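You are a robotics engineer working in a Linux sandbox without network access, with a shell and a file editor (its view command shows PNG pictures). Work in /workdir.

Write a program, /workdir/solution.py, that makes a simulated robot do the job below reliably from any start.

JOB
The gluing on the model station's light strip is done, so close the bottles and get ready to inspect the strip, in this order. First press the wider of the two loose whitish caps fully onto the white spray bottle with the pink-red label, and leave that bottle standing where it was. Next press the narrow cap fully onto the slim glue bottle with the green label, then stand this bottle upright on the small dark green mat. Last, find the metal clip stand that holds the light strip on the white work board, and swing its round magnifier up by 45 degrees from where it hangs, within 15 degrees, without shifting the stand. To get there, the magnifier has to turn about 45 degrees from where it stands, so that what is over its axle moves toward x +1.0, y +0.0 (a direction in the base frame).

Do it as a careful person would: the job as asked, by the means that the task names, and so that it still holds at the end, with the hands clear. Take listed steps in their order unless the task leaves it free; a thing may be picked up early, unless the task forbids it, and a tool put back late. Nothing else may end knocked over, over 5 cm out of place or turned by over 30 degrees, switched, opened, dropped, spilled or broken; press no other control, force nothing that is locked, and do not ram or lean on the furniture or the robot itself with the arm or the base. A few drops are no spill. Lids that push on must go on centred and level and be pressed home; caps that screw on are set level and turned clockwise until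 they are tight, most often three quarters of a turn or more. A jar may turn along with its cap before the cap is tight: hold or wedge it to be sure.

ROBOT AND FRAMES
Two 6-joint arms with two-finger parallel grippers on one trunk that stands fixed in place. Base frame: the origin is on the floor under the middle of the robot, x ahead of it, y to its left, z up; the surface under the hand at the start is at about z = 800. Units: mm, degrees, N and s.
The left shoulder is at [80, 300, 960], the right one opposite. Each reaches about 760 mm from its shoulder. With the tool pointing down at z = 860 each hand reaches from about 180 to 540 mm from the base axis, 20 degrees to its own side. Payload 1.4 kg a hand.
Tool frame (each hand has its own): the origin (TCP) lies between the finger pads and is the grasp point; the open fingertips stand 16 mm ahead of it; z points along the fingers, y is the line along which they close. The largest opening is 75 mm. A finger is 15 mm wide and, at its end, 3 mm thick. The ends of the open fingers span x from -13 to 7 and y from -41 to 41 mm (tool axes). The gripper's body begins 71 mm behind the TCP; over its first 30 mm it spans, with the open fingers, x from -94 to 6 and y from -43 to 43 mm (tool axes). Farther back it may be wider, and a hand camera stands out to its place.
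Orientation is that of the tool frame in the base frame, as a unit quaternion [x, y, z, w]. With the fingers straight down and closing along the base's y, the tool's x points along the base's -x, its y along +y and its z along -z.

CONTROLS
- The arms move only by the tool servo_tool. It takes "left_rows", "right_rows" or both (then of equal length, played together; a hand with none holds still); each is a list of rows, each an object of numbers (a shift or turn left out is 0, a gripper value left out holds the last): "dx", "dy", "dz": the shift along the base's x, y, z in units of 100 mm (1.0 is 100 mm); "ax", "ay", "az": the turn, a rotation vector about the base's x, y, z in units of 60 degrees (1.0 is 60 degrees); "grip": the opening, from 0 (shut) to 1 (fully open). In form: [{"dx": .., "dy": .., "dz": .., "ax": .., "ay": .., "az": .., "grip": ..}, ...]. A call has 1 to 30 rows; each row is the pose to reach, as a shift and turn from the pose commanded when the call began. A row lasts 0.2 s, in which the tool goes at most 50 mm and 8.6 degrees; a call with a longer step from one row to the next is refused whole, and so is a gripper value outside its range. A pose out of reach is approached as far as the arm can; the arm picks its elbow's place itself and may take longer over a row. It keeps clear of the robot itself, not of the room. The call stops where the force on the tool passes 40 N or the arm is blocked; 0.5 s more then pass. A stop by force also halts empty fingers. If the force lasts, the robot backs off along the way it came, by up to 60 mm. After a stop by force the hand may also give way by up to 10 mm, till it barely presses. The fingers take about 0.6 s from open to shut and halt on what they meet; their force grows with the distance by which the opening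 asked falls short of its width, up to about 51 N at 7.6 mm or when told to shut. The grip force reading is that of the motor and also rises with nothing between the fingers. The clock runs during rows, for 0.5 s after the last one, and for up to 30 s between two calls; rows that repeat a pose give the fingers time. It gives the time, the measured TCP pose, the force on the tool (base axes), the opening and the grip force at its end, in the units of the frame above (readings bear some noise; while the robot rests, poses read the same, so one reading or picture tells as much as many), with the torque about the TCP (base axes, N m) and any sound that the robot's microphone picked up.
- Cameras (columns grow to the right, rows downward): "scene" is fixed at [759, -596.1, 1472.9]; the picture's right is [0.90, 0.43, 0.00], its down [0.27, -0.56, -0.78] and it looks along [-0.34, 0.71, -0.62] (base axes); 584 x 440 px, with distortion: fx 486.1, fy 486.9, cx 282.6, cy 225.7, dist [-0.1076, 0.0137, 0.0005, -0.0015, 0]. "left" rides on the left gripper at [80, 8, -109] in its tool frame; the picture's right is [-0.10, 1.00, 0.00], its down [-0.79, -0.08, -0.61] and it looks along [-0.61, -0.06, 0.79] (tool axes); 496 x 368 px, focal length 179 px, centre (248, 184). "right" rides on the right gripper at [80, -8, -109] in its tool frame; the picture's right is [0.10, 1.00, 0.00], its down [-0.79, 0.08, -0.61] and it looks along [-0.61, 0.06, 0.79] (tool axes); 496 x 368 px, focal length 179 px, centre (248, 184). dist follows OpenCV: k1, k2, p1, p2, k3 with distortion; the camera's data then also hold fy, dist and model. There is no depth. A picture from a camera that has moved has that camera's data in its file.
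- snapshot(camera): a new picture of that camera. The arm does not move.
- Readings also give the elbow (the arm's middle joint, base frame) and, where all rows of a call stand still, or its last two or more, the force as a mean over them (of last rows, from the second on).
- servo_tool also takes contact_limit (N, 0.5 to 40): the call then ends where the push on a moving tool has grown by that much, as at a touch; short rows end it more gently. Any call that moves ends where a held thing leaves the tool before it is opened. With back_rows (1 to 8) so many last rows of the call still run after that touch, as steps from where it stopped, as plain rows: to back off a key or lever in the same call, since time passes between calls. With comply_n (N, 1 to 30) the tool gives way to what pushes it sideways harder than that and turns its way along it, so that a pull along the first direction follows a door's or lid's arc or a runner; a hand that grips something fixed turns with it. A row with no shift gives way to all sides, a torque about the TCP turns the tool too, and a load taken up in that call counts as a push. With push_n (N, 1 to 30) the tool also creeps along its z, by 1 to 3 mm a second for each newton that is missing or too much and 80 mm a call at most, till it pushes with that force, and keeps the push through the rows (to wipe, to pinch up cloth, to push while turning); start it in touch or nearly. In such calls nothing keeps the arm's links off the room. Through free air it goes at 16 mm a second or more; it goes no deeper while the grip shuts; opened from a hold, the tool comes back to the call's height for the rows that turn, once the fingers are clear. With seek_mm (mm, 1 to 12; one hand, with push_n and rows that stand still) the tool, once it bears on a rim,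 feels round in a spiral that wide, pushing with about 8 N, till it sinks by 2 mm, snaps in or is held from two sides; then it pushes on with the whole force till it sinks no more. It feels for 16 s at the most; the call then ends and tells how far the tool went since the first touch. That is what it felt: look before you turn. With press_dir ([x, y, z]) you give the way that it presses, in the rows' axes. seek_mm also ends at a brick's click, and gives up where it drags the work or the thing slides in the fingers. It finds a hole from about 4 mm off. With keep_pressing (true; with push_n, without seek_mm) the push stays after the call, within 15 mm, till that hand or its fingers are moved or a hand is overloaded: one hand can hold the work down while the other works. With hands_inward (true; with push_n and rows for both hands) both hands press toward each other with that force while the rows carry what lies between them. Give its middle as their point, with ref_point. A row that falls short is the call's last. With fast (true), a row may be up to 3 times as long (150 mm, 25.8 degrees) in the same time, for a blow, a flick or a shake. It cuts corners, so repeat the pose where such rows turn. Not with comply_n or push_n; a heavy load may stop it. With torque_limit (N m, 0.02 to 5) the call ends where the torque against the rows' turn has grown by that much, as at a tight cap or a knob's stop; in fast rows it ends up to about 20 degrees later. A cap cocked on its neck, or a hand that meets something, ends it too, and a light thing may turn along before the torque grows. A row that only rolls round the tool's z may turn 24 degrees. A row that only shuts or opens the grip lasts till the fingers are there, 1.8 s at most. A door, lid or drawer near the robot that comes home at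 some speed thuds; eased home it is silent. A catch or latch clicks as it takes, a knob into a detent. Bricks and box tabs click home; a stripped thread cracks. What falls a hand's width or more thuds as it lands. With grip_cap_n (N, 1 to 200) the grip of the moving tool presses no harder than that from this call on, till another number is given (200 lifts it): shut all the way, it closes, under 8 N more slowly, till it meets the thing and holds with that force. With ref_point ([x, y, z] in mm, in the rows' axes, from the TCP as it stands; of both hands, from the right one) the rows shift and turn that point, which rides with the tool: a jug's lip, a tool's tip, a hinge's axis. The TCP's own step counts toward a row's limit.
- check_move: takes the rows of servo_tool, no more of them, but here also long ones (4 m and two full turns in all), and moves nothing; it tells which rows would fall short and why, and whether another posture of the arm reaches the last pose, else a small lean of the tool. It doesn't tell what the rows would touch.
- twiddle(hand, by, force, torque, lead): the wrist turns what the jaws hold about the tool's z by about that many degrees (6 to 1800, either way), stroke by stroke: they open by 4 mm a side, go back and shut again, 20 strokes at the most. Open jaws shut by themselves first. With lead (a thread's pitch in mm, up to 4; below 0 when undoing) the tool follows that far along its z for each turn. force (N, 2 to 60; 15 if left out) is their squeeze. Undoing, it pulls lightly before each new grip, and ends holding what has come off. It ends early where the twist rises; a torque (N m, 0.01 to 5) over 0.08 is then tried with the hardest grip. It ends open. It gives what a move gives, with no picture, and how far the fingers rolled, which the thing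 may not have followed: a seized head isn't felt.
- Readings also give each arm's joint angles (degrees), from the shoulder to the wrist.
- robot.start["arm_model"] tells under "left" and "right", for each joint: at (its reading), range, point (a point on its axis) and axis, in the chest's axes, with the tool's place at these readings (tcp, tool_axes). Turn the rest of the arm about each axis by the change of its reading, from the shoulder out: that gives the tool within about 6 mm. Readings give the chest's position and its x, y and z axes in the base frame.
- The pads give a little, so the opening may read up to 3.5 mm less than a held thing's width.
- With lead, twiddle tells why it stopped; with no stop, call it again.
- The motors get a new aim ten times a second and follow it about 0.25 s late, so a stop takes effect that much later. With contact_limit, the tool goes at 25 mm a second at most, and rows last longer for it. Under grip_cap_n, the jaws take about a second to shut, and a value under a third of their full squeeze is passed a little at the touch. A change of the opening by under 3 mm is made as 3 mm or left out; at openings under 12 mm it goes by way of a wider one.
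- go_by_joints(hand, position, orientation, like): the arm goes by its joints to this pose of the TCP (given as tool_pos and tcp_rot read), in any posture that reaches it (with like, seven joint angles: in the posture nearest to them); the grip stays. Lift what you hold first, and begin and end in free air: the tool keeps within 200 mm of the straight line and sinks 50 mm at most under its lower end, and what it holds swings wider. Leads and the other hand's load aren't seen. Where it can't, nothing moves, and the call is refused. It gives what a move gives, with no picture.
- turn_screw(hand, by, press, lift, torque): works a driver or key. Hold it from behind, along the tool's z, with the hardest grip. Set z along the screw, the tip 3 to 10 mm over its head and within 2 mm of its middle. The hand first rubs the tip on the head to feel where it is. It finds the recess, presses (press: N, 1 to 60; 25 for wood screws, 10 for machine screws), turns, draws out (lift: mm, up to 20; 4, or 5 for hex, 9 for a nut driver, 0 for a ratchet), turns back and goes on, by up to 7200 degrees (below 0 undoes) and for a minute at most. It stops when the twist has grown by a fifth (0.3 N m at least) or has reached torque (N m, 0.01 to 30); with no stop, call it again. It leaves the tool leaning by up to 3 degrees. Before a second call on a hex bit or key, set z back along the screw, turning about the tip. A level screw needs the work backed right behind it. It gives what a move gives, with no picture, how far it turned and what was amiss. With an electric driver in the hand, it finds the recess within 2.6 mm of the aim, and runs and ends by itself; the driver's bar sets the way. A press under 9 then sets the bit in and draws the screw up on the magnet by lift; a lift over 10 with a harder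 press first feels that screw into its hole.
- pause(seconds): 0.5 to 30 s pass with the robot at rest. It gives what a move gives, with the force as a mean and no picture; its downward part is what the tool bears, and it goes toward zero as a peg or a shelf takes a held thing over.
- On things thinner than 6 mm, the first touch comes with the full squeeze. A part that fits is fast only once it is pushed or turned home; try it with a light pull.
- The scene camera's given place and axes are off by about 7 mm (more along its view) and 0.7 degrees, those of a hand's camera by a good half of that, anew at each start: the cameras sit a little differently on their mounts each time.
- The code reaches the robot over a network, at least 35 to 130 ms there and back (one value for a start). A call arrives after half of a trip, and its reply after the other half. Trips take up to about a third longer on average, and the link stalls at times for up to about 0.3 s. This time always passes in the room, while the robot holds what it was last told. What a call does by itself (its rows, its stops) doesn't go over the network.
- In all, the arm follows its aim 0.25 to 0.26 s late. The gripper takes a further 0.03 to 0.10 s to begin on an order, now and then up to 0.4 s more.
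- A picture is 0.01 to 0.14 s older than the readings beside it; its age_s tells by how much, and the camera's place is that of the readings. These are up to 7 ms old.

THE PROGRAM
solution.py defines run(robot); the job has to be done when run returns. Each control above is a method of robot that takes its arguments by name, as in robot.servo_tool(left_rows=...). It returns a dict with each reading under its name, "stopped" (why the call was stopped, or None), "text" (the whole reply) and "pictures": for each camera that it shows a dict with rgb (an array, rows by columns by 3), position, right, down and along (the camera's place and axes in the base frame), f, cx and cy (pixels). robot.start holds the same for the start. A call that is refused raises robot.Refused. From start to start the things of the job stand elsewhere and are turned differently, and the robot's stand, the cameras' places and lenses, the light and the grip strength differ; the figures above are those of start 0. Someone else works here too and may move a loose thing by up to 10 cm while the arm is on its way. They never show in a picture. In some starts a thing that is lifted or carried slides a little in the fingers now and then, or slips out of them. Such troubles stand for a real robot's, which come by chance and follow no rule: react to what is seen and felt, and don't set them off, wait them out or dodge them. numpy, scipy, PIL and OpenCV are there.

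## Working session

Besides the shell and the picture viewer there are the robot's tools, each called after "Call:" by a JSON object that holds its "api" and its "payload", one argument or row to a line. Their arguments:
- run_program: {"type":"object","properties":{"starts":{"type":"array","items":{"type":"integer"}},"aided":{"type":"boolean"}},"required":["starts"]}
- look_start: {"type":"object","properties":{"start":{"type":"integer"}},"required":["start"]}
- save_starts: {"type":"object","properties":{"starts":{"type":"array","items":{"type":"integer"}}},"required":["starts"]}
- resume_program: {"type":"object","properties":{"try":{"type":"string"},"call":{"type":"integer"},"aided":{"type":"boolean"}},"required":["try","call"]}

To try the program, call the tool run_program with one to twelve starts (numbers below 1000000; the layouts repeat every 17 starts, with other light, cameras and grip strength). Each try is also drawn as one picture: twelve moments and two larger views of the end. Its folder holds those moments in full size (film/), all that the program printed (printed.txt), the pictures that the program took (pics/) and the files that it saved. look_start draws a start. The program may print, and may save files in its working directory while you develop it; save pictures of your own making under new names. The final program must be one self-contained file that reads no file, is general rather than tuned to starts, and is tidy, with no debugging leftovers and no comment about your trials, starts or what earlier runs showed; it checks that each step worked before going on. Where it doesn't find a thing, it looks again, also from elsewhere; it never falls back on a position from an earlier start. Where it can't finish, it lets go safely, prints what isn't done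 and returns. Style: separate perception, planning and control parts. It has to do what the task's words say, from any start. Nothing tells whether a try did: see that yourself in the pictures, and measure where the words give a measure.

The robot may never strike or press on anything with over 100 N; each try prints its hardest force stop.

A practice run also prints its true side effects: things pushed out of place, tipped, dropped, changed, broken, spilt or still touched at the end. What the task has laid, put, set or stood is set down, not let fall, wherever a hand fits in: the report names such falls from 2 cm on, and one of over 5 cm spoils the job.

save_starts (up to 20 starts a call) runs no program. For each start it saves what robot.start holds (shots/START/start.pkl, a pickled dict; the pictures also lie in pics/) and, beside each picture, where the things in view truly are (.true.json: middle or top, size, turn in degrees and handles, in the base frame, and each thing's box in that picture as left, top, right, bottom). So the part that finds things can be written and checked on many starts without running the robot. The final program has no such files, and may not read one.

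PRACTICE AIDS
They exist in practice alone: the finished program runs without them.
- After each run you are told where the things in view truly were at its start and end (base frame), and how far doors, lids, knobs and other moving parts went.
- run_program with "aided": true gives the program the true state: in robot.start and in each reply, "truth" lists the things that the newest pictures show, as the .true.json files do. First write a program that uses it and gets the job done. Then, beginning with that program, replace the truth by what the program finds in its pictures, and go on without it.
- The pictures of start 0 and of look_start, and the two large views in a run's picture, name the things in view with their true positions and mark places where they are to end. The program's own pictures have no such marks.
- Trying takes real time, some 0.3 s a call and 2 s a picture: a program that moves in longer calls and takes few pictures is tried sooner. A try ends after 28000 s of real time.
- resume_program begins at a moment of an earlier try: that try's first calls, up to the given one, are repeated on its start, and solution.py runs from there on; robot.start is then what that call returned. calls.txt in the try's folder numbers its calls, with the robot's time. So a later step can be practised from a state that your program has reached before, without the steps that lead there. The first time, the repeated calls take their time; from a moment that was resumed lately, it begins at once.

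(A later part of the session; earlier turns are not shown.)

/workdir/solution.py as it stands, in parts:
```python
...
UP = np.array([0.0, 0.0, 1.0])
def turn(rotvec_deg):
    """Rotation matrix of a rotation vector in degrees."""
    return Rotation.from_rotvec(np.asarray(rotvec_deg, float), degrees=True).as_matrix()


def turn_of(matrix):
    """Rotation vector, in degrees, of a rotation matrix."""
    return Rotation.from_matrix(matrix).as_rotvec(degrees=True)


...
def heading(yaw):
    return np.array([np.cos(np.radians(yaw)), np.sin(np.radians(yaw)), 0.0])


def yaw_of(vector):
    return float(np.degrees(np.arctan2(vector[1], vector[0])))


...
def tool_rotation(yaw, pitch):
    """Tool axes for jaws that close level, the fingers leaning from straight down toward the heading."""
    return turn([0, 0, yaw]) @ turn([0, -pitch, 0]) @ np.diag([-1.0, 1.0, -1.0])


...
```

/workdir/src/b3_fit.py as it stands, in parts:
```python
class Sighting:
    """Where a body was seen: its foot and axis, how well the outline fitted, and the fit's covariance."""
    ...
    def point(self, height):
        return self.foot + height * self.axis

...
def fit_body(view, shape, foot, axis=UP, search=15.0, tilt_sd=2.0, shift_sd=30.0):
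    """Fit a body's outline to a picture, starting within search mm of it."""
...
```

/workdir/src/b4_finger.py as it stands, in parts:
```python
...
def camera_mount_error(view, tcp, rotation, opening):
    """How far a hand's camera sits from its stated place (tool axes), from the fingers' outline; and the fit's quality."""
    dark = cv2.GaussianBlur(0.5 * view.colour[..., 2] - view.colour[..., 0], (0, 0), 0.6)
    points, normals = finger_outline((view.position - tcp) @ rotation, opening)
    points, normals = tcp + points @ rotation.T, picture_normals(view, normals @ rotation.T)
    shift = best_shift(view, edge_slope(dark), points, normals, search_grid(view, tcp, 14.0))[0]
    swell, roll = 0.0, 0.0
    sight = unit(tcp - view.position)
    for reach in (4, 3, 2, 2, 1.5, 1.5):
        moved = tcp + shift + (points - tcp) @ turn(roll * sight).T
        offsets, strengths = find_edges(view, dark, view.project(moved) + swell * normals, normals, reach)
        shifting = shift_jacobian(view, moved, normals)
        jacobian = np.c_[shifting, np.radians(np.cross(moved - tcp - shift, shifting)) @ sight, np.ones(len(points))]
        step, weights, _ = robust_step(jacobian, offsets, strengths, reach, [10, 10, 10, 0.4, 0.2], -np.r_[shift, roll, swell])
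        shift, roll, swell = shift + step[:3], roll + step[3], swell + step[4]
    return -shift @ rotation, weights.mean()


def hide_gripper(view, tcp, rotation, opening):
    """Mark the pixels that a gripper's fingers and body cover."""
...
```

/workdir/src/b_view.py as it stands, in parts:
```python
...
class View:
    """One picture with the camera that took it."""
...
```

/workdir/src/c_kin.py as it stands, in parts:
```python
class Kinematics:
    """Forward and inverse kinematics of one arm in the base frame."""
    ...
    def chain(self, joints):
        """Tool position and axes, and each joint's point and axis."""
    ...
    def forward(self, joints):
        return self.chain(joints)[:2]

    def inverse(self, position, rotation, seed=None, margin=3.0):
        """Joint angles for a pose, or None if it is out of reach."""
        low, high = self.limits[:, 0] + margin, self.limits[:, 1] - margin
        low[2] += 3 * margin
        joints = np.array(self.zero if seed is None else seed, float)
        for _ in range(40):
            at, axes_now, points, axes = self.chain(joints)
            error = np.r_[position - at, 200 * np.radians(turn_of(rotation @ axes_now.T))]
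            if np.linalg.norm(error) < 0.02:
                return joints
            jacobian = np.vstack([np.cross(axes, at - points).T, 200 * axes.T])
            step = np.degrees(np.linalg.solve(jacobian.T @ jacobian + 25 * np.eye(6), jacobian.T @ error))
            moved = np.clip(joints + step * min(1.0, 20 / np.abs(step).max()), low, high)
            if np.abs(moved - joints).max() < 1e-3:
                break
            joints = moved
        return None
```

View /workdir/view/a.png

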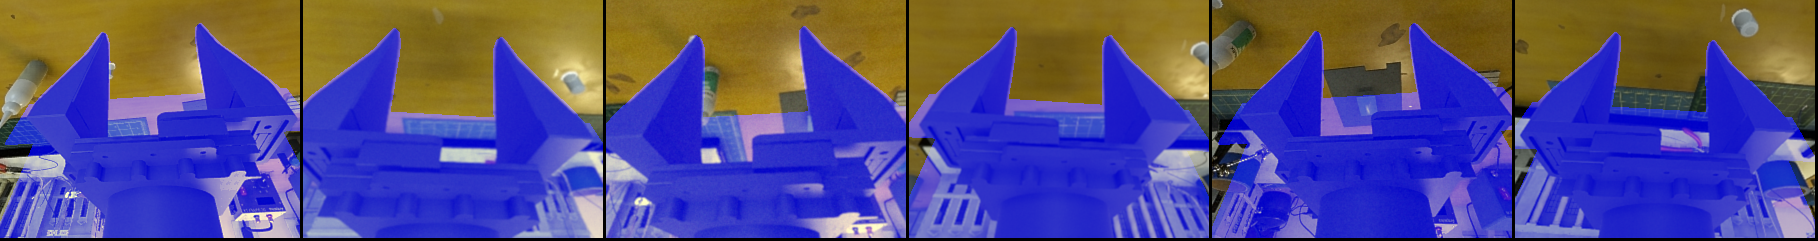

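```bash
cd /workdir && sed -i 's/search_grid(view, tcp, 14.0)/search_grid(view, tcp, 18.0)/' src/b4_finger.py && cat > src/e_arm.py <<'E'


class Arm:
    """One arm with its gripper and camera. Poses are true ones: the readings, corrected by what its camera has shown."""

    FRICTION_LAG = np.array([0.2, 0.55, 0.55, 0.55, 0.3, 0.3])
    FULL_OPENING = 75.0

    def __init__(self, robot, name):
        start = robot.start
        self.robot, self.name, self.reply = robot, name, start
        self.kinematics = Kinematics(start["arm_model"][name], start["chest position"], start["chest axes"])
        self.offsets = np.zeros(6)
        self.offset_covariance = np.eye(3) * 3.0 ** 2
        self.read(start)
        self.aim = self.joints.copy()
        view = View(start["pictures"][name])
        tcp, rotation = self.pose
        self.camera_position = (view.position - tcp) @ rotation
        self.camera_rotation = rotation.T @ view.rotation

    def read(self, reply):
        self.reply = reply
        rough = np.array(reply[f"{self.name}_joint angles"], float)[Kinematics.MOVING]
        rotation = Rotation.from_quat(reply[f"{self.name}_tcp_rot"]).as_matrix()
        exact = self.kinematics.inverse(np.array(reply[f"{self.name}_tool_pos"], float), rotation, rough, margin=-5.0)
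        self.joints = exact if exact is not None and np.abs(exact - rough).max() < 2 else rough
        self.opening = float(reply[f"{self.name}_gripper_width"])
        self.force = np.array(reply[f"{self.name}_wrist_force"], float)

    @property
    def pose(self):
        return self.kinematics.forward(self.joints + self.offsets)

    def solve(self, position, rotation, seed=None, margin=3.0):
        """The joint readings at which the tool truly has this pose, or None."""
        joints = self.kinematics.inverse(position, rotation, self.joints if seed is None else seed, margin, self.offsets)
        return joints

    def look(self, picture=None):
        view = View(picture or self.robot.snapshot(camera=self.name)["pictures"][self.name])
        tcp, rotation = self.pose
        view.position, view.rotation = tcp + rotation @ self.camera_position, rotation @ self.camera_rotation
        hide_gripper(view, tcp, rotation, self.opening)
        return view

    def calibrate_camera(self, picture=None):
        """Find the camera's true place on the hand from its view of the fingers."""
        view = self.look(picture)
        view.hidden[:] = 0
        error, quality = camera_mount_error(view, *self.pose, self.opening)
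        if quality > 0.6:
            self.camera_position = self.camera_position + error
        return quality > 0.6

    def learn_plumb(self, sighting):
        """Correct the wrist's joint offsets so that a bottle that stands on the bench looks upright."""
        axes = self.kinematics.chain(self.joints + self.offsets)[3][3:, :2].T
        spread = self.offset_covariance + np.eye(3) * 0.2 ** 2
        noise = 2 * sighting.covariance[3:5, 3:5] + np.eye(2) * 0.3 ** 2
        gain = spread @ axes.T @ np.linalg.inv(axes @ spread @ axes.T + noise)
        self.offsets[3:] += gain @ np.degrees(np.cross(sighting.axis, UP))[:2]
        self.offset_covariance = spread - gain @ axes @ spread

    def play(self, aims, opening=None, **options):
        """Run through these joint aims, a row each. Returns why the arm was stopped, or None."""
        for first in range(0, len(aims), 30):
            origin, axes = self.kinematics.forward(self.aim)
            rows = []
            for aim in aims[first:first + 30]:
                position, rotation = self.kinematics.forward(aim)
                values = np.r_[(position - origin) / 100, turn_of(rotation @ axes.T) / 60]
                rows.append(dict(zip(("dx", "dy", "dz", "ax", "ay", "az"), values.tolist())))
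                if opening is not None:
                    rows[-1]["grip"] = float(np.clip(opening / self.FULL_OPENING, 0, 1))
            self.read(self.robot.servo_tool(**{f"{self.name}_rows": rows}, **options))
            self.aim = np.array(aim)
            if self.reply["stopped"]:
                self.aim = self.joints.copy()
                return self.reply["stopped"]
        return None

    def rows_between(self, start, goal, step):
        (p0, r0), (p1, r1) = self.kinematics.forward(start), self.kinematics.forward(goal)
        rough = max(np.linalg.norm(p1 - p0) / step, np.linalg.norm(turn_of(r1 @ r0.T)) / (step / 5), np.abs(goal - start).max() / (step / 5))
        count = max(1, int(np.ceil(rough)))
        return [start + (goal - start) * (k + 1) / count for k in range(count)]

    def travel(self, waypoints, step=30.0, **options):
        """Go through joint waypoints, easing into the last."""
        aims, at = [], self.aim
        for waypoint in waypoints:
            aims += self.rows_between(at, waypoint, step)
            at = waypoint
        before = aims[-2] if len(aims) > 1 else self.aim
        aims[-1:] = [before + (at - before) * share for share in (0.6, 0.9, 1.0)]
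        return self.play(aims, **options)

    def slide(self, position, rotation=None, step=4.0, **options):
        """Go to a nearby pose in a straight line, aiming each joint ahead by its friction lag."""
        start, start_rotation = self.pose
        swing = np.zeros(3) if rotation is None else turn_of(rotation @ start_rotation.T)
        count = max(2, int(np.ceil(max(np.linalg.norm(position - start), 3 * np.linalg.norm(swing)) / step)))
        aims, joints, lead = [], self.joints, self.aim - self.joints
        for k in range(1, count + 1):
            goal = self.solve(start + (position - start) * k / count, turn(swing * k / count) @ start_rotation, joints, margin=0.5)
            if goal is None:
                return "out of reach"
            lead = np.clip(lead + 6 * (goal - joints), -self.FRICTION_LAG, self.FRICTION_LAG)
            aims.append(goal + lead)
            joints = goal
        return self.play(aims, **options)

    def grip(self, opening, **options):
        return self.play([self.aim] * 2, opening, **options)
E
python3 - <<'E'
s=open('/workdir/src/c_kin.py').read()
s=s.replace('seed=None, margin=3.0):','seed=None, margin=3.0, offsets=0.0):').replace('self.chain(joints)\n            error','self.chain(joints + offsets)\n            error')
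open('/workdir/src/c_kin.py','w').write(s)
E
cat > tools/logger.py <<'E'


import pickle, traceback
np.set_printoptions(precision=2,suppress=True,linewidth=200)
class Logger:
    def __init__(s,robot):
        s._r=robot; s.start=robot.start; s.Refused=robot.Refused; s.log=[('start',robot.start)]; s.tag=None; s.T={}; s.args=[None]; s._t(robot.start)
    def _t(s,rep):
        for t in rep.get('truth') or []: s.T[t['name']]=t
    def __getattr__(s,n):
        f=getattr(s._r,n)
        def call(**kw):
            rep=f(**kw); s._t(rep); s.log.append((f'{len(s.log)}'+(f'_{s.tag}' if s.tag else ''),rep)); s.args.append((n,kw)); return rep
        return call
    def true(s,n):
        t=s.T[n]; return np.array([*t['centre'][:2],t['foot_top_z'][0]],float)
    def save(s): pickle.dump(s.log,open('log.pkl','wb')); pickle.dump(s.args,open('args.pkl','wb'))
def radial(h,p): return yaw_of(np.array(p[:2])-[60,300 if h=='left' else -300])
def extra(rep): return [l for l in rep['text'].split('\n') if not l.startswith(('left_','right_','time','chest','left joints','right joints'))]
E
cat > tools/e6.py <<'E'
def run(robot):
    robot=Logger(robot)
    try: main(robot)
    finally: robot.save()
def main(robot):
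    A={h:Arm(robot,h) for h in('left','right')}
    for h,a in A.items():
        a.calibrate_camera(robot.start['pictures'][h])
    for h,a in A.items():
        a.travel([a.solve(a.pose[0]+[0,0,90],tool_rotation(0,20))])
    a=A[HAND]; o=A['left' if HAND=='right' else 'right']; P=35
    bt=robot.true(BN); ct=robot.true(CN); yb=radial(HAND,bt); yc=radial(HAND,ct)
    def st(tag,f=None):
        print(tag,len(robot.log)-1,'tcp',a.pose[0],'w',a.opening,'F',a.force,'lag',a.aim-a.joints,extra(a.reply),{k:(robot.T[k]['centre'],robot.T[k].get('tilt')) for k in(BN,CN)} if f else '')
    def seeb(g,**kw):
        for k in range(2):
            pic=robot.snapshot(camera=a.name)['pictures'][a.name] if k==0 else pic
            v=a.look(pic); f=fit_body(v,BS,g,**kw)
            if k==0 and f.quality>0.5: a.learn_plumb(f)
        print('  bottle',f.foot,'tilt',np.degrees(f.axis[:2]),'q %.2f'%f.quality,'off',a.offsets[3:]); return v,f
    a.travel([a.solve(bt+[0,0,BS.height+45],tool_rotation(yb,P))]); v,B=seeb(bt,search=25)
    R=tool_rotation(yc,P); u=heading(yc)
    a.travel([a.solve(ct+[0,0,160],R),a.solve(ct+[0,0,60],R)],opening=45)
    C=Sighting(CS,ct)
    for dz in (20,0,0):
        v=a.look(); C=fit_body(v,CS,C.foot,search=20 if dz==20 else 6,tilt_sd=0.5); print('  cap',C.foot,'q %.2f'%C.quality,'rel',(C.foot-a.pose[0])@np.array([u,np.cross(UP,u),UP]).T)
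        a.slide(C.foot-4*u+UP*(GH+dz),R); st('approach')
    v=a.look(); C=fit_body(v,CS,C.foot,search=4,tilt_sd=0.5); print('  cap',C.foot,'q %.2f'%C.quality,'rel',(C.foot-a.pose[0])@np.array([u,np.cross(UP,u),UP]).T)
    a.grip(0,grip_cap_n=15); st('gripped',1); print(a.reply[HAND+'_finger_force'])
    p,Rt=a.pose; held=(C.foot-p)@Rt; held[1]=0; hax=UP@Rt
    def seec(v):
        p,Rt=a.pose; f=fit_body(v,CS,p+Rt@held,Rt@hax,search=0,tilt_sd=2,shift_sd=1.5); print('  held',(f.foot-p)@Rt,'vs',held,'ax',f.axis@Rt,'q %.2f seen %.2f'%(f.quality,f.seen)); return f
    robot.tag='held'; seec(a.look())
    a.slide(a.pose[0]+[0,0,20]); st('lifted',1); seec(a.look())
    R=tool_rotation(yb,P); u=heading(yb); F=np.array([u,np.cross(UP,u),UP])
    a.travel([a.solve(a.pose[0]*[1,1,0]+[0,0,975],a.pose[1]),a.solve(B.foot+UP*(BS.height+20)-R@held,R)]); st('over',1)
    yo=radial(o.name,bt); 
    o.travel([o.solve(bt-heading(yo)*130+UP*170,tool_rotation(yo,35)),o.solve(bt-heading(yo)*110+UP*(BS.height+35),tool_rotation(yo,35))])
    for h in (8,4,3):
        robot.tag=f'h{h}'
        v,B=seeb(B.foot,search=8); seec(v); p,Rt=a.pose; print('  err',F@(p+Rt@held-B.point(BS.height)))
        a.slide(B.point(BS.height)+UP*h-R@held,R); st('align')
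    v,B=seeb(B.foot,search=8); p,Rt=a.pose; print('  err',F@(p+Rt@held-B.point(BS.height))); o.look()
    top=B.point(BS.height)
    for h in STEPS:
        robot.tag=f'h{h}'
        r=a.slide(top+UP*h-R@held,R,contact_limit=10); p,Rt=a.pose; print('  at',F@(p+Rt@held-top),r); a.look(); o.look(); st('down',1)
        if r: break
    robot.tag='press'
    a.play([a.aim]*10,push_n=20,press_dir=[0,0,-1]); print(a.reply['text'][-300:]); p,Rt=a.pose; print('  at',F@(p+Rt@held-top)); a.look(); o.look(); st('pressed',1)
    a.aim=a.joints.copy()
    a.grip(45); st('open',1); a.slide(a.pose[0]+UP*40); robot.tag='end'; a.look(); o.look(); st('end',1)
HAND='right'; BN='glue activator bottle'; CN='spray cap'; BS=SPRAY_BOTTLE; CS=SPRAY_CAP; GH=25; STEPS=(-6,-14,-19,-24)
E
cat src/*.py tools/logger.py tools/e6.py > solution.py
```

```text
(no output)
```

Call:
{"api": "run_program", "payload": {
  "starts": [0],
  "aided": true
}}

```text
start 0: the program crashed; ended at 39 s after 43 calls; force stops 0; side effects: activator tipped; activator/cap tipped; activator was pushed out of place; picture: runs/007_start0/film.png
truly, at the start (base frame, mm): glue activator bottle middle [414.0, -14.0, 852.0], turned -167.0 degrees; instant glue bottle middle [475.0, 125.0, 847.0], turned 54.0 degrees; small craft mat middle [654.0, -22.0, 803.0], turned -90.0 degrees; magnifier middle [669.0, 135.0, 856.0], turned to -0.2 degrees (shut -5.0, open 95.0); glue cap middle [490.0, 230.0, 811.0], turned -90.0 degrees; spray cap middle [500.0, -110.0, 814.0], turned -90.0 degrees; activator spray button middle [414.0, -14.0, 915.0], slid to -0.0 (shut 0.0, open 5.0); notched model roof middle [670.0, 400.0, 810.0], turned -84.0 degrees; spare-clamp wing nut middle [739.0, 219.0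, 863.0], turned to -0.0 degrees (shut -180.0, open 90.0); model entrance steps middle [630.0, 560.0, 806.0], turned -86.0 degrees; magnifier wing nut middle [725.0, 131.0, 886.0], turned to 0.0 degrees (shut -180.0, open 90.0); model wall panel middle [510.0, -650.0, 801.0], turned -90.0 degrees; stand cross bar middle [750.0, 147.0, 876.0], turned to -0.0 degrees (shut -60.0, open 60.0); helping-hands stand middle [750.0, 136.0, 851.0], turned -91.0 degrees; green circuit board middle [725.0, 502.0, 801.0], turned -98.0 degrees; pliers handle middle [744.0, -114.0, 828.0], turned to 34.0 degrees (shut 0.0, open 50.0)
truly, at the end (base frame, mm): glue activator bottle middle [468.0, 28.0, 818.0], turned 128.0 degrees; instant glue bottle middle [475.0, 125.0, 847.0], turned 54.0 degrees; small craft mat middle [654.0, -22.0, 803.0], turned -90.0 degrees; magnifier middle [669.0, 135.0, 856.0], turned to -0.2 degrees (shut -5.0, open 95.0); spray cap middle [525.0, 72.0, 815.0], turned -48.0 degrees; glue cap middle [490.0, 230.0, 811.0], turned -90.0 degrees; blue strip lead middle [754.0, 12.0, 846.0]; magnifier wing nut middle [725.0, 131.0, 886.0], turned to 0.0 degrees (shut -180.0, open 90.0); pliers handle middle [744.0, -114.0, 828.0], turned to 34.0 degrees (shut 0.0, open 50.0); yellow strip lead middle [765.0, -51.0, 881.0]; helping-hands stand middle [750.0, 136.0, 851.0], turned -91.0 degrees; clip arm middle [764.0, 76.0, 921.0], turned to -0.0 degrees (shut -60.0, open 60.0); stand cross bar middle [750.0, 147.0, 876.0], turned to -0.0 degrees (shut -60.0, open 60.0); wired light strip middle [776.0, 68.0, 947.0], turned -97.0 degrees; long-nose pliers middle [782.0, -121.0, 828.0], turned 63.0 degrees; spare-clamp wing nut middle [739.0, 219.0, 863.0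], turned to -0.0 degrees (shut -180.0, open 90.0)
truly, parts that move: magnifier turns from -5 (shut) to 95 (open) degrees: -0.2 at the start, -0.2 to -0.2 on the way, -0.2 at the end; activator spray button slides from 0 (shut) to 5 (open) mm: -0 at the start, -0 to -0 on the way, -0 at the end; spare-clamp wing nut turns from -180 (shut) to 90 (open) degrees: -0 at the start, -0 to -0 on the way, -0 at the end; magnifier wing nut turns from -180 (shut) to 90 (open) degrees: 0 at the start, 0 to 0 on the way, 0 at the end; stand cross bar turns from -60 (shut) to 60 (open) degrees: -0 at the start, -0 to -0 on the way, -0 at the end; pliers handle turns from 0 (shut) to 50 (open) degrees: 34 at the start, 34 to 34 on the way, 34 at the end; clip wing nut turns from -180 (shut) to 90 (open) degrees: 0 at the start, 0 to 0 on the way, 0 at the end; clip arm turns from -60 (shut) to 60 (open) degrees: -0 at the start, -0 to -0 on the way, -0 at the end
, 'spray cap': ([411.0, -16.0, 926.0], 1)}
  at [ -0.31  -0.41 -18.59] None
down 35 tcp [424.13 -17.25 925.68] w 19.7 F [0.4 0.6 1.4] lag [-0.13  0.83  0.16 -0.21  0.22  0.04] [] {'glue activator bottle': ([413.0, -15.0, 852.0], 1), 'spray cap': ([411.0, -17.0, 920.0], 1)}
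  at [  2.03   0.96 -21.15] None
down 38 tcp [424.85 -14.84 923.1 ] w 19.7 F [0.8 1.6 2.5] lag [0.04 0.97 0.27 0.16 0.2  0.29] [] {'glue activator bottle': ([414.0, -14.0, 852.0], 0), 'spray cap': ([413.0, -16.0, 918.0], 1)}
: 19.9
right_finger_force: 9.6
right_joint angles: [38.0, 23.1, 0.0, 103.0, 9.9, 89.8, -1.3]
right_elbow: [158.1, -224.1, 1203.1]
right joints allow a turn about the tool's z of: [120.0, -20.0]
chest position: [-0.1, -0.2, 960.1]
chest axes: [[1.0, 0.0, 0.0001], [0.0, 1.0, 0.0], [-0.0001, 0.0, 1.0]]
  at [ 46.16   0.94 -32.52]
pressed 41 tcp [455.43   9.84 910.76] w 19.9 F [1.4 1.9 8.4] lag [ 0.02 -1.33 -5.24 19.03  0.37  0.27] [] {'glue activator bottle': ([430.0, -1.0, 855.0], 22), 'spray cap': ([449.0, 14.0, 911.0], 22)}
open 42 tcp [424.96 -14.14 860.78] w 44.9 F [-0.2 -0.4  1.2] lag [ 0.01 -2.71 -2.4  -6.03 -0.08 -0.17] [] {'glue activator bottle': ([468.0, 28.0, 818.0], 90), 'spray cap': ([525.0, 72.0, 815.0], 111)}
Traceback (most recent call last):
  File "solution.py", line 513, in run
    try: main(robot)
         ~~~~^^^^^^^
  File "solution.py", line 562, in main
    a.grip(45); st('open',1); a.slide(a.pose[0]+UP*40); robot.tag='end'; a.look(); o.look(); st('end',1)
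                              ~~~~~~~^^^^^^^^^^^^^^^^^
  File "solution.py", line 488, in slide
    return self.play(aims, **options)
           ~~~~~~~~~^^^^^^^^^^^^^^^^^
  File "solution.py", line 452, in play
    self.read(self.robot.servo_tool(**{f"{self.name}_rows": rows}, **options))
              ~~~~~~~~~~~~~~~~~~~~~^^^^^^^^^^^^^^^^^^^^^^^^^^^^^^^^^^^^^^^^^^
  File "solution.py", line 504, in call
    rep=f(**kw); s._t(rep); s.log.append((f'{len(s.log)}'+(f'_{s.tag}' if s.tag else ''),rep)); s.args.append((n,kw)); return rep
Refused: row 1 steps farther than a row can; nothing moved
```

```bash
cd /workdir; ls -la . src tools runs; wc -l src/*.py tools/*.py
```

```text
.:
total 68
drwxr-xr-x  9 agent agent  4096 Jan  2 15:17 .
drwxr-xr-x 22 root  root   4096 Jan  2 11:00 ..
drwxr-xr-x  2 agent agent  4096 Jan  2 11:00 pics
drwxr-xr-x  8 agent agent  4096 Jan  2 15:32 runs
drwxr-xr-x 19 agent agent  4096 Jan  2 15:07 shots
-rw-r--r--  1 agent agent 29691 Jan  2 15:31 solution.py
drwxr-xr-x  2 agent agent  4096 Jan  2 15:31 src
drwxr-xr-x  3 agent agent  4096 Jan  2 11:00 start0
drwxr-xr-x  2 agent agent  4096 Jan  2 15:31 tools
drwxr-xr-x  2 agent agent  4096 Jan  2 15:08 view

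runs:
total 32
drwxr-xr-x 8 agent agent 4096 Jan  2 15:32 .
drwxr-xr-x 9 agent agent 4096 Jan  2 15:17 ..
drwxr-xr-x 4 agent agent 4096 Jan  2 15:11 002_start0
drwxr-xr-x 4 agent agent 4096 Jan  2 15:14 003_start0
drwxr-xr-x 4 agent agent 4096 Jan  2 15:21 004_start0
drwxr-xr-x 4 agent agent 4096 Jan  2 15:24 005_start0
drwxr-xr-x 4 agent agent 4096 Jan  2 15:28 006_start0
drwxr-xr-x 4 agent agent 4096 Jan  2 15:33 007_start0

src:
total 44
drwxr-xr-x 2 agent agent 4096 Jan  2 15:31 .
drwxr-xr-x 9 agent agent 4096 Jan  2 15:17 ..
-rw-r--r-- 1 agent agent 1159 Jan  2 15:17 a_geom.py
-rw-r--r-- 1 agent agent 3482 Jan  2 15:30 b2_shape.py
-rw-r--r-- 1 agent agent 5450 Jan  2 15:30 b3_fit.py
-rw-r--r-- 1 agent agent 3337 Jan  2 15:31 b4_finger.py
-rw-r--r-- 1 agent agent 3409 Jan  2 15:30 b_view.py
-rw-r--r-- 1 agent agent 2401 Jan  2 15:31 c_kin.py
-rw-r--r-- 1 agent agent 5948 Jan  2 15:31 e_arm.py

tools:
total 108
drwxr-xr-x 2 agent agent 4096 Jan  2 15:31 .
drwxr-xr-x 9 agent agent 4096 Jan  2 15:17 ..
-rw-r--r-- 1 agent agent 2285 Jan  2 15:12 base.py
-rw-r--r-- 1 agent agent 2501 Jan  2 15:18 base2.py
-rw-r--r-- 1 agent agent 2174 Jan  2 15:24 calib.py
-rw-r--r-- 1 agent agent 1831 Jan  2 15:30 dev.py
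-rw-r--r-- 1 agent agent  886 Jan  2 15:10 e1.py
-rw-r--r-- 1 agent agent 1415 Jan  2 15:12 e2.py
-rw-r--r-- 1 agent agent 1459 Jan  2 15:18 e3.py
-rw-r--r-- 1 agent agent 1446 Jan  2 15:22 e4.py
-rw-r--r-- 1 agent agent  739 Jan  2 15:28 e5.py
-rw-r--r-- 1 agent agent 3493 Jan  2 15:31 e6.py
-rw-r--r-- 1 agent agent 2224 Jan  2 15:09 kin.py
-rw-r--r-- 1 agent agent 1012 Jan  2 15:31 logger.py
-rw-r--r-- 1 agent agent 2331 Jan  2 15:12 manh.py
-rw-r--r-- 1 agent agent  527 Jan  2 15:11 mont.py
-rw-r--r-- 1 agent agent 4039 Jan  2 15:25 pf.py
-rw-r--r-- 1 agent agent 1341 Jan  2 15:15 rect.py
-rw-r--r-- 1 agent agent 5827 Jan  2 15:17 rev.py
-rw-r--r-- 1 agent agent  871 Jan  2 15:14 show.py
-rw-r--r-- 1 agent agent  860 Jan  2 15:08 summ.py
-rw-r--r-- 1 agent agent  585 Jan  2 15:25 t1.py
-rw-r--r-- 1 agent agent 2047 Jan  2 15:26 t2.py
-rw-r--r-- 1 agent agent 1543 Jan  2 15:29 t3.py
-rw-r--r-- 1 agent agent 1213 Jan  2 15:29 t4.py
-rw-r--r-- 1 agent agent  636 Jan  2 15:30 t5.py
   41 src/a_geom.py
   63 src/b2_shape.py
  101 src/b3_fit.py
   56 src/b4_finger.py
   68 src/b_view.py
   47 src/c_kin.py
  115 src/e_arm.py
   44 tools/base.py
   45 tools/base2.py
   33 tools/calib.py
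   32 tools/dev.py
   17 tools/e1.py
   23 tools/e2.py
   26 tools/e3.py
   25 tools/e4.py
   15 tools/e5.py
   53 tools/e6.py
   44 tools/kin.py
   19 tools/logger.py
   51 tools/manh.py
   11 tools/mont.py
   63 tools/pf.py
   26 tools/rect.py
  102 tools/rev.py
   20 tools/show.py
   13 tools/summ.py
   11 tools/t1.py
   37 tools/t2.py
   30 tools/t3.py
   23 tools/t4.py
   13 tools/t5.py
 1267 total
```

```bash
cd /workdir; cat src/a_geom.py src/b_view.py src/b2_shape.py src/b3_fit.py
```

```text
import cv2
import numpy as np
from scipy.spatial.transform import Rotation

UP = np.array([0.0, 0.0, 1.0])


def turn(rotvec_deg):
    """Rotation matrix of a rotation vector in degrees."""
    return Rotation.from_rotvec(np.asarray(rotvec_deg, float), degrees=True).as_matrix()


def turn_of(matrix):
    """Rotation vector, in degrees, of a rotation matrix."""
    return Rotation.from_matrix(matrix).as_rotvec(degrees=True)


def unit(vector):
    return vector / np.maximum(np.linalg.norm(vector, axis=-1, keepdims=True), 1e-9)


def level(vector):
    """The horizontal part of a vector."""
    return np.asarray(vector, float) * [1.0, 1.0, 0.0]


def heading(yaw):
    return np.array([np.cos(np.radians(yaw)), np.sin(np.radians(yaw)), 0.0])


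def yaw_of(vector):
    return float(np.degrees(np.arctan2(vector[1], vector[0])))


def angle_between(a, b):
    return float(np.degrees(np.arccos(np.clip(unit(a) @ unit(b), -1.0, 1.0))))


def tool_rotation(yaw, pitch):
    """Tool axes for jaws that close level, the fingers leaning from straight down toward the heading."""
    return turn([0, 0, yaw]) @ turn([0, -pitch, 0]) @ np.diag([-1.0, 1.0, -1.0])


def edge_slope(image):
    """The image's gradient, squashed so that a strong edge counts little more than a clear one."""
    soft = cv2.GaussianBlur(image, (0, 0), 0.9)
    slope = np.dstack([cv2.Sobel(soft, cv2.CV_32F, 1, 0), cv2.Sobel(soft, cv2.CV_32F, 0, 1)]) / 8
    return slope / np.sqrt((slope ** 2).sum(-1, keepdims=True) + 6.0 ** 2)


class View:
    """One picture with the camera that took it."""

    def __init__(self, picture):
        self.rgb = np.ascontiguousarray(picture["rgb"][..., :3], np.uint8)
        self.position = np.array(picture["position"], float)
        axes = np.array([picture["right"], picture["down"], picture["along"]], float)
        self.rotation = Rotation.from_matrix(axes.T).as_matrix()
        self.focal = np.array([picture["f"], picture.get("fy", picture["f"])], float)
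        self.centre = np.array([picture["cx"], picture["cy"]], float) - 0.5
        self.dist = np.array(picture["dist"], float) if "dist" in picture else None
        self.size = np.array(self.rgb.shape[1::-1])
        self.hidden = np.zeros(self.rgb.shape[:2], np.uint8)
        colour = self.rgb.astype(np.float32)
        gain = 130.0 / max(float(np.percentile(colour[..., 1], 85)), 30.0)
        self.colour = colour * gain
        self.pale = cv2.GaussianBlur(self.colour[..., 2] - 0.35 * self.colour[..., 0], (0, 0), 0.6)
        self.slope = edge_slope(self.pale)

    def project(self, points):
        local = (points - self.position) @ self.rotation
        xy = local[..., :2] / np.maximum(local[..., 2:], 1e-3)
        if self.dist is not None:
            k1, k2, p1, p2, k3 = self.dist
            x, y = xy[..., :1], xy[..., 1:]
            rr = np.minimum(x * x + y * y, 1.5)
            skew = np.concatenate([2 * p1 * x * y + p2 * (rr + 2 * x * x), p1 * (rr + 2 * y * y) + 2 * p2 * x * y], -1)
            xy = xy * (1 + rr * (k1 + rr * (k2 + rr * k3))) + skew
        return xy * self.focal + self.centre

    def rays(self, pixels):
        xy = (np.asarray(pixels, float) - self.centre) / self.focal
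        if self.dist is not None:
            xy = cv2.undistortPoints(xy.reshape(-1, 1, 2), np.eye(3), self.dist).reshape(xy.shape)
        return unit(np.concatenate([xy, np.ones(xy.shape[:-1] + (1,))], -1) @ self.rotation.T)

    def on_plane(self, pixels, height):
        rays = self.rays(pixels)
        return self.position + rays * (height - self.position[2]) / np.minimum(rays[..., 2:], -1e-3)

    def scale_at(self, point):
        """Millimetres that one pixel covers at a point."""
        return max(float((point - self.position) @ self.rotation[:, 2]), 10.0) / self.focal[0]

    def lookup(self, image, pixels):
        """Nearest-pixel values, and which of the pixels are in plain view."""
        index = np.rint(np.clip(pixels, -1, self.size)).astype(int)
        inside = np.all((index >= 3) & (index < self.size - 3), -1)
        x, y = np.minimum(index[..., 0], self.size[0] - 1), np.minimum(index[..., 1], self.size[1] - 1)
        return image[y, x], inside & (self.hidden[y, x] == 0)

    def sees(self, pixels):
        return self.lookup(self.hidden, pixels)[1]

    @staticmethod
    def sample(image, pixels):
        """Interpolated values on a two-dimensional array of pixels."""
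        pixels = pixels.astype(np.float32)
        return cv2.remap(image, pixels[..., 0], pixels[..., 1], cv2.INTER_CUBIC, borderMode=cv2.BORDER_REPLICATE)


class Shape:
    """A body of revolution, given by its (radius, height) profile from the foot up."""

    def __init__(self, name, profile):
        self.name = name
        self.profile = np.array(profile, float)
        self.radius, self.height = self.profile.max(0)

    def radius_at(self, height):
        return np.interp(height, self.profile[:, 1], self.profile[:, 0], left=-1, right=-1)

    def outline(self, foot, axis, eye, step):
        """Points on the silhouette as seen from eye, their outward normals and their heights on the axis."""
        to_eye = eye - foot
        rise = to_eye @ axis
        distance = max(np.linalg.norm(to_eye - rise * axis), 1e-3)
        front = (to_eye - rise * axis) / distance
        corners = np.vstack([[0, 0], self.profile, [0, self.height]])
        sides = np.diff(corners, axis=0)
        normals = unit(sides[:, ::-1] * [1, -1])
        found = []
        for start, side, normal in zip(corners, sides, normals):
            if normal[0] > 0.05:
                count = max(1, round(np.linalg.norm(side) / step))
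                r, z = (start + (np.arange(count)[:, None] + 0.5) / count * side).T
                cosine = (r + normal[1] / normal[0] * (z - rise)) / distance
                rows = np.c_[r, z, np.arccos(np.clip(cosine, -1, 1)), np.tile(normal, (count, 1))]
                found.append(rows[np.abs(cosine) < 1])
        for (r, z), below, above in zip(self.profile, normals, normals[1:]):
            if below[0] * above[1] > below[1] * above[0]:
                count = max(3, int(np.pi * r / step))
                around = (np.arange(count) + 0.5) / count * np.pi
                sight = np.c_[r - distance * np.cos(around), np.full(count, z - rise)]
                a, b = sight @ below, sight @ above
                normal = unit(np.abs(b)[:, None] * below + np.abs(a)[:, None] * above)
                found.append(np.c_[np.full(count, r), np.full(count, z), around, normal][a * b < 0])
        rows = np.vstack(found)
        rows = np.vstack([rows, rows * [1, 1, -1, 1, 1]])
        outward = np.cos(rows[:, 2:3]) * front + np.sin(rows[:, 2:3]) * np.cross(axis, front)
        points = rows[:, :1] * outward + rows[:, 1:2] * axis
        normals = rows[:, 3:4] * outward + rows[:, 4:5] * axis
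        along = np.linspace(-0.6, 0.6, 81)[:, None] * self.height
        probes = (points + 0.3 * normals)[:, None] + unit(points - to_eye)[:, None] * along
        free = ~self.contains(probes, axis).any(1)
        return foot + points[free], normals[free], rows[free, 1]

    def contains(self, offsets, axis, margin=0.0):
        """Which of these offsets from the foot lie inside the body."""
        height = offsets @ axis
        radius = np.sqrt(np.maximum((offsets ** 2).sum(-1) - height ** 2, 0))
        return radius < self.radius_at(height) + margin


SPRAY_BOTTLE = Shape("spray bottle", [
    (17.5, 0), (18.1, 1.2), (18.1, 70.5), (17.3, 75.7), (15.2, 78.8), (14.3, 79), (14.1, 95.6), (13.2, 97.4),
    (8.6, 98), (8.5, 103.8), (2.1, 104), (2.1, 109), (6.25, 109.5), (6.25, 119.8), (5, 121)])
GLUE_BOTTLE = Shape("glue bottle", [
    (11, 0), (13.1, 2.2), (13.1, 56.5), (12.3, 61.9), (10, 66), (8.45, 68.1), (8.4, 74.8), (7.3, 76.8),
    (4.2, 77.6), (3.6, 81), (1, 95)])
SPRAY_CAP = Shape("spray cap", [(11.1, 0), (11.1, 2.5), (10.8, 3.5), (10, 25), (9.4, 27), (8, 28)])
GLUE_CAP = Shape("glue cap", [(6.1, 0), (6.1, 1.6), (4.3, 8.5), (3.55, 14), (3.55, 20.3), (4.9, 20.8), (4.9, 22.5)])


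class Sighting:
    """Where a body was seen: its foot and axis, how well the outline fitted, and the fit's covariance."""

    def __init__(self, shape, foot, axis=UP, quality=0.0, seen=0.0, covariance=None):
        self.shape, self.foot, self.axis = shape, np.array(foot, float), np.array(axis, float)
        self.quality, self.seen, self.covariance = quality, seen, covariance

    def point(self, height):
        return self.foot + height * self.axis

    @property
    def middle(self):
        return self.point(self.shape.height / 2)

    @property
    def tilt(self):
        return angle_between(self.axis, UP)


def picture_normals(view, normals):
    return unit((normals @ view.rotation)[:, :2])


def find_edges(view, image, pixels, normals, reach):
    """Along each normal, the offset to the steepest fall of the image near the pixel, and that fall."""
    steps = np.arange(-reach - 1, reach + 1.01, 0.25)
    lines = pixels[:, None] + steps[:, None] * normals[:, None]
    sideways = (normals @ [[0, 1], [-1, 0]])[:, None]
    profile = sum(view.sample(image, lines + k * sideways) for k in (-0.7, 0, 0.7)) / 3
    fall = profile[:, :-4] - profile[:, 4:]
    left, middle, right, steps = fall[:, :-2], fall[:, 1:-1], fall[:, 2:], steps[3:-3]
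    merit = np.where((middle >= left) & (middle > right), middle * np.exp(-0.5 * (steps / reach) ** 2), -1)
    best = (np.arange(len(pixels)), merit.argmax(1))
    offset = steps[best[1]] + 0.125 * (left - right)[best] / np.minimum((left - 2 * middle + right)[best], -1e-6)
    return offset, np.where(merit[best] > 0, middle[best], 0) * view.sees(pixels)


def shift_jacobian(view, points, normals):
    """Pixels moved along the normals for each millimetre that the points shift."""
    moved = view.project(points[:, None] + 1e-3 * np.eye(3)) - view.project(points)[:, None]
    return (moved * normals[:, None]).sum(-1) / 1e-3


def robust_step(jacobian, offsets, strengths, reach, prior_sd, prior_step):
    """One outlier-proof least-squares step: the step, each edge's weight, and the covariance."""
    prior = (0.5 / np.asarray(prior_sd)) ** 2
    step = np.zeros(jacobian.shape[1])
    for width in (reach, reach / 2, reach / 3, reach / 3, reach / 3):
        misfit = (offsets - jacobian @ step) / max(0.6, width)
        weights = np.clip((strengths - 2.5) / 6, 0, 1) / (1 + misfit ** 2) ** 2
        information = jacobian.T @ (jacobian * weights[:, None]) + np.diag(prior)
        step = np.linalg.solve(information, jacobian.T @ (weights * offsets) + prior * prior_step)
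    return step, weights, 0.25 * np.linalg.inv(information)


def best_shift(view, slope, points, normals, shifts):
    """The shift of an outline that lays it best on falling edges, and its score."""
    scores = []
    for batch in np.array_split(shifts, 1 + len(shifts) // 2000):
        values, visible = view.lookup(slope, view.project(points + batch[:, None]))
        scores.append(-((values * normals).sum(-1) * visible).sum(1) / np.maximum(visible.sum(1), 0.6 * len(points)))
    scores = np.concatenate(scores)
    return shifts[scores.argmax()], float(scores.max())


def search_grid(view, centre, reach):
    """Shifts up to reach: a pixel and a half apart across the line of sight, four percent apart along it."""
    sight = centre - view.position
    across = unit(np.cross(sight, view.rotation[:, 1]))
    pitches = 1.5 * view.scale_at(centre), 1.5 * view.scale_at(centre), 0.04 * np.linalg.norm(sight)
    ticks = [np.arange(-np.ceil(reach / pitch), np.ceil(reach / pitch) + 0.5) * pitch for pitch in pitches]
    return np.array(np.meshgrid(*ticks)).reshape(3, -1).T @ [across, unit(np.cross(across, sight)), unit(sight)]


def fit_body(view, shape, foot, axis=UP, search=15.0, tilt_sd=2.0, shift_sd=30.0):
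    """Fit a body's outline to a picture, starting within search mm of it."""
    foot, axis, start_axis, swell = np.array(foot, float), np.array(axis, float), np.array(axis, float), 0.0
    start = foot + axis * shape.height / 2
    for reach in (search, search / 4) if search else ():
        middle = foot + axis * shape.height / 2
        points, normals, _ = shape.outline(foot, axis, view.position, max(2 * view.scale_at(middle), shape.height / 25))
        foot = foot + best_shift(view, view.slope, points, picture_normals(view, normals), search_grid(view, middle, reach))[0]
    for reach in (4, 3, 3, 2, 2, 1.5, 1.5):
        middle = foot + axis * shape.height / 2
        points, normals, _ = shape.outline(foot, axis, view.position, 1.5 * view.scale_at(middle))
        normals = picture_normals(view, normals)
        pixels = view.project(points) + swell * normals
        offsets, strengths = find_edges(view, view.pale, pixels, normals, reach)
        shifting = shift_jacobian(view, points, normals)
        jacobian = np.c_[shifting, np.radians(np.cross(points - middle, shifting)), np.ones(len(points))]
        back = np.r_[start - middle, np.degrees(np.cross(axis, start_axis)), -swell]
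        step, weights, covariance = robust_step(jacobian, offsets, strengths, reach, [shift_sd] * 3 + [tilt_sd] * 3 + [0.15], back)
        axis = turn(step[3:6]) @ axis
        foot = middle + step[:3] - axis * shape.height / 2
        swell += step[6]
    visible = view.sees(pixels)
    found = Sighting(shape, foot, axis, weights.sum() / max(visible.sum(), 8), visible.mean(), covariance[:6, :6])
    found.uv, found.w = pixels, weights  # DEV
    return found
```

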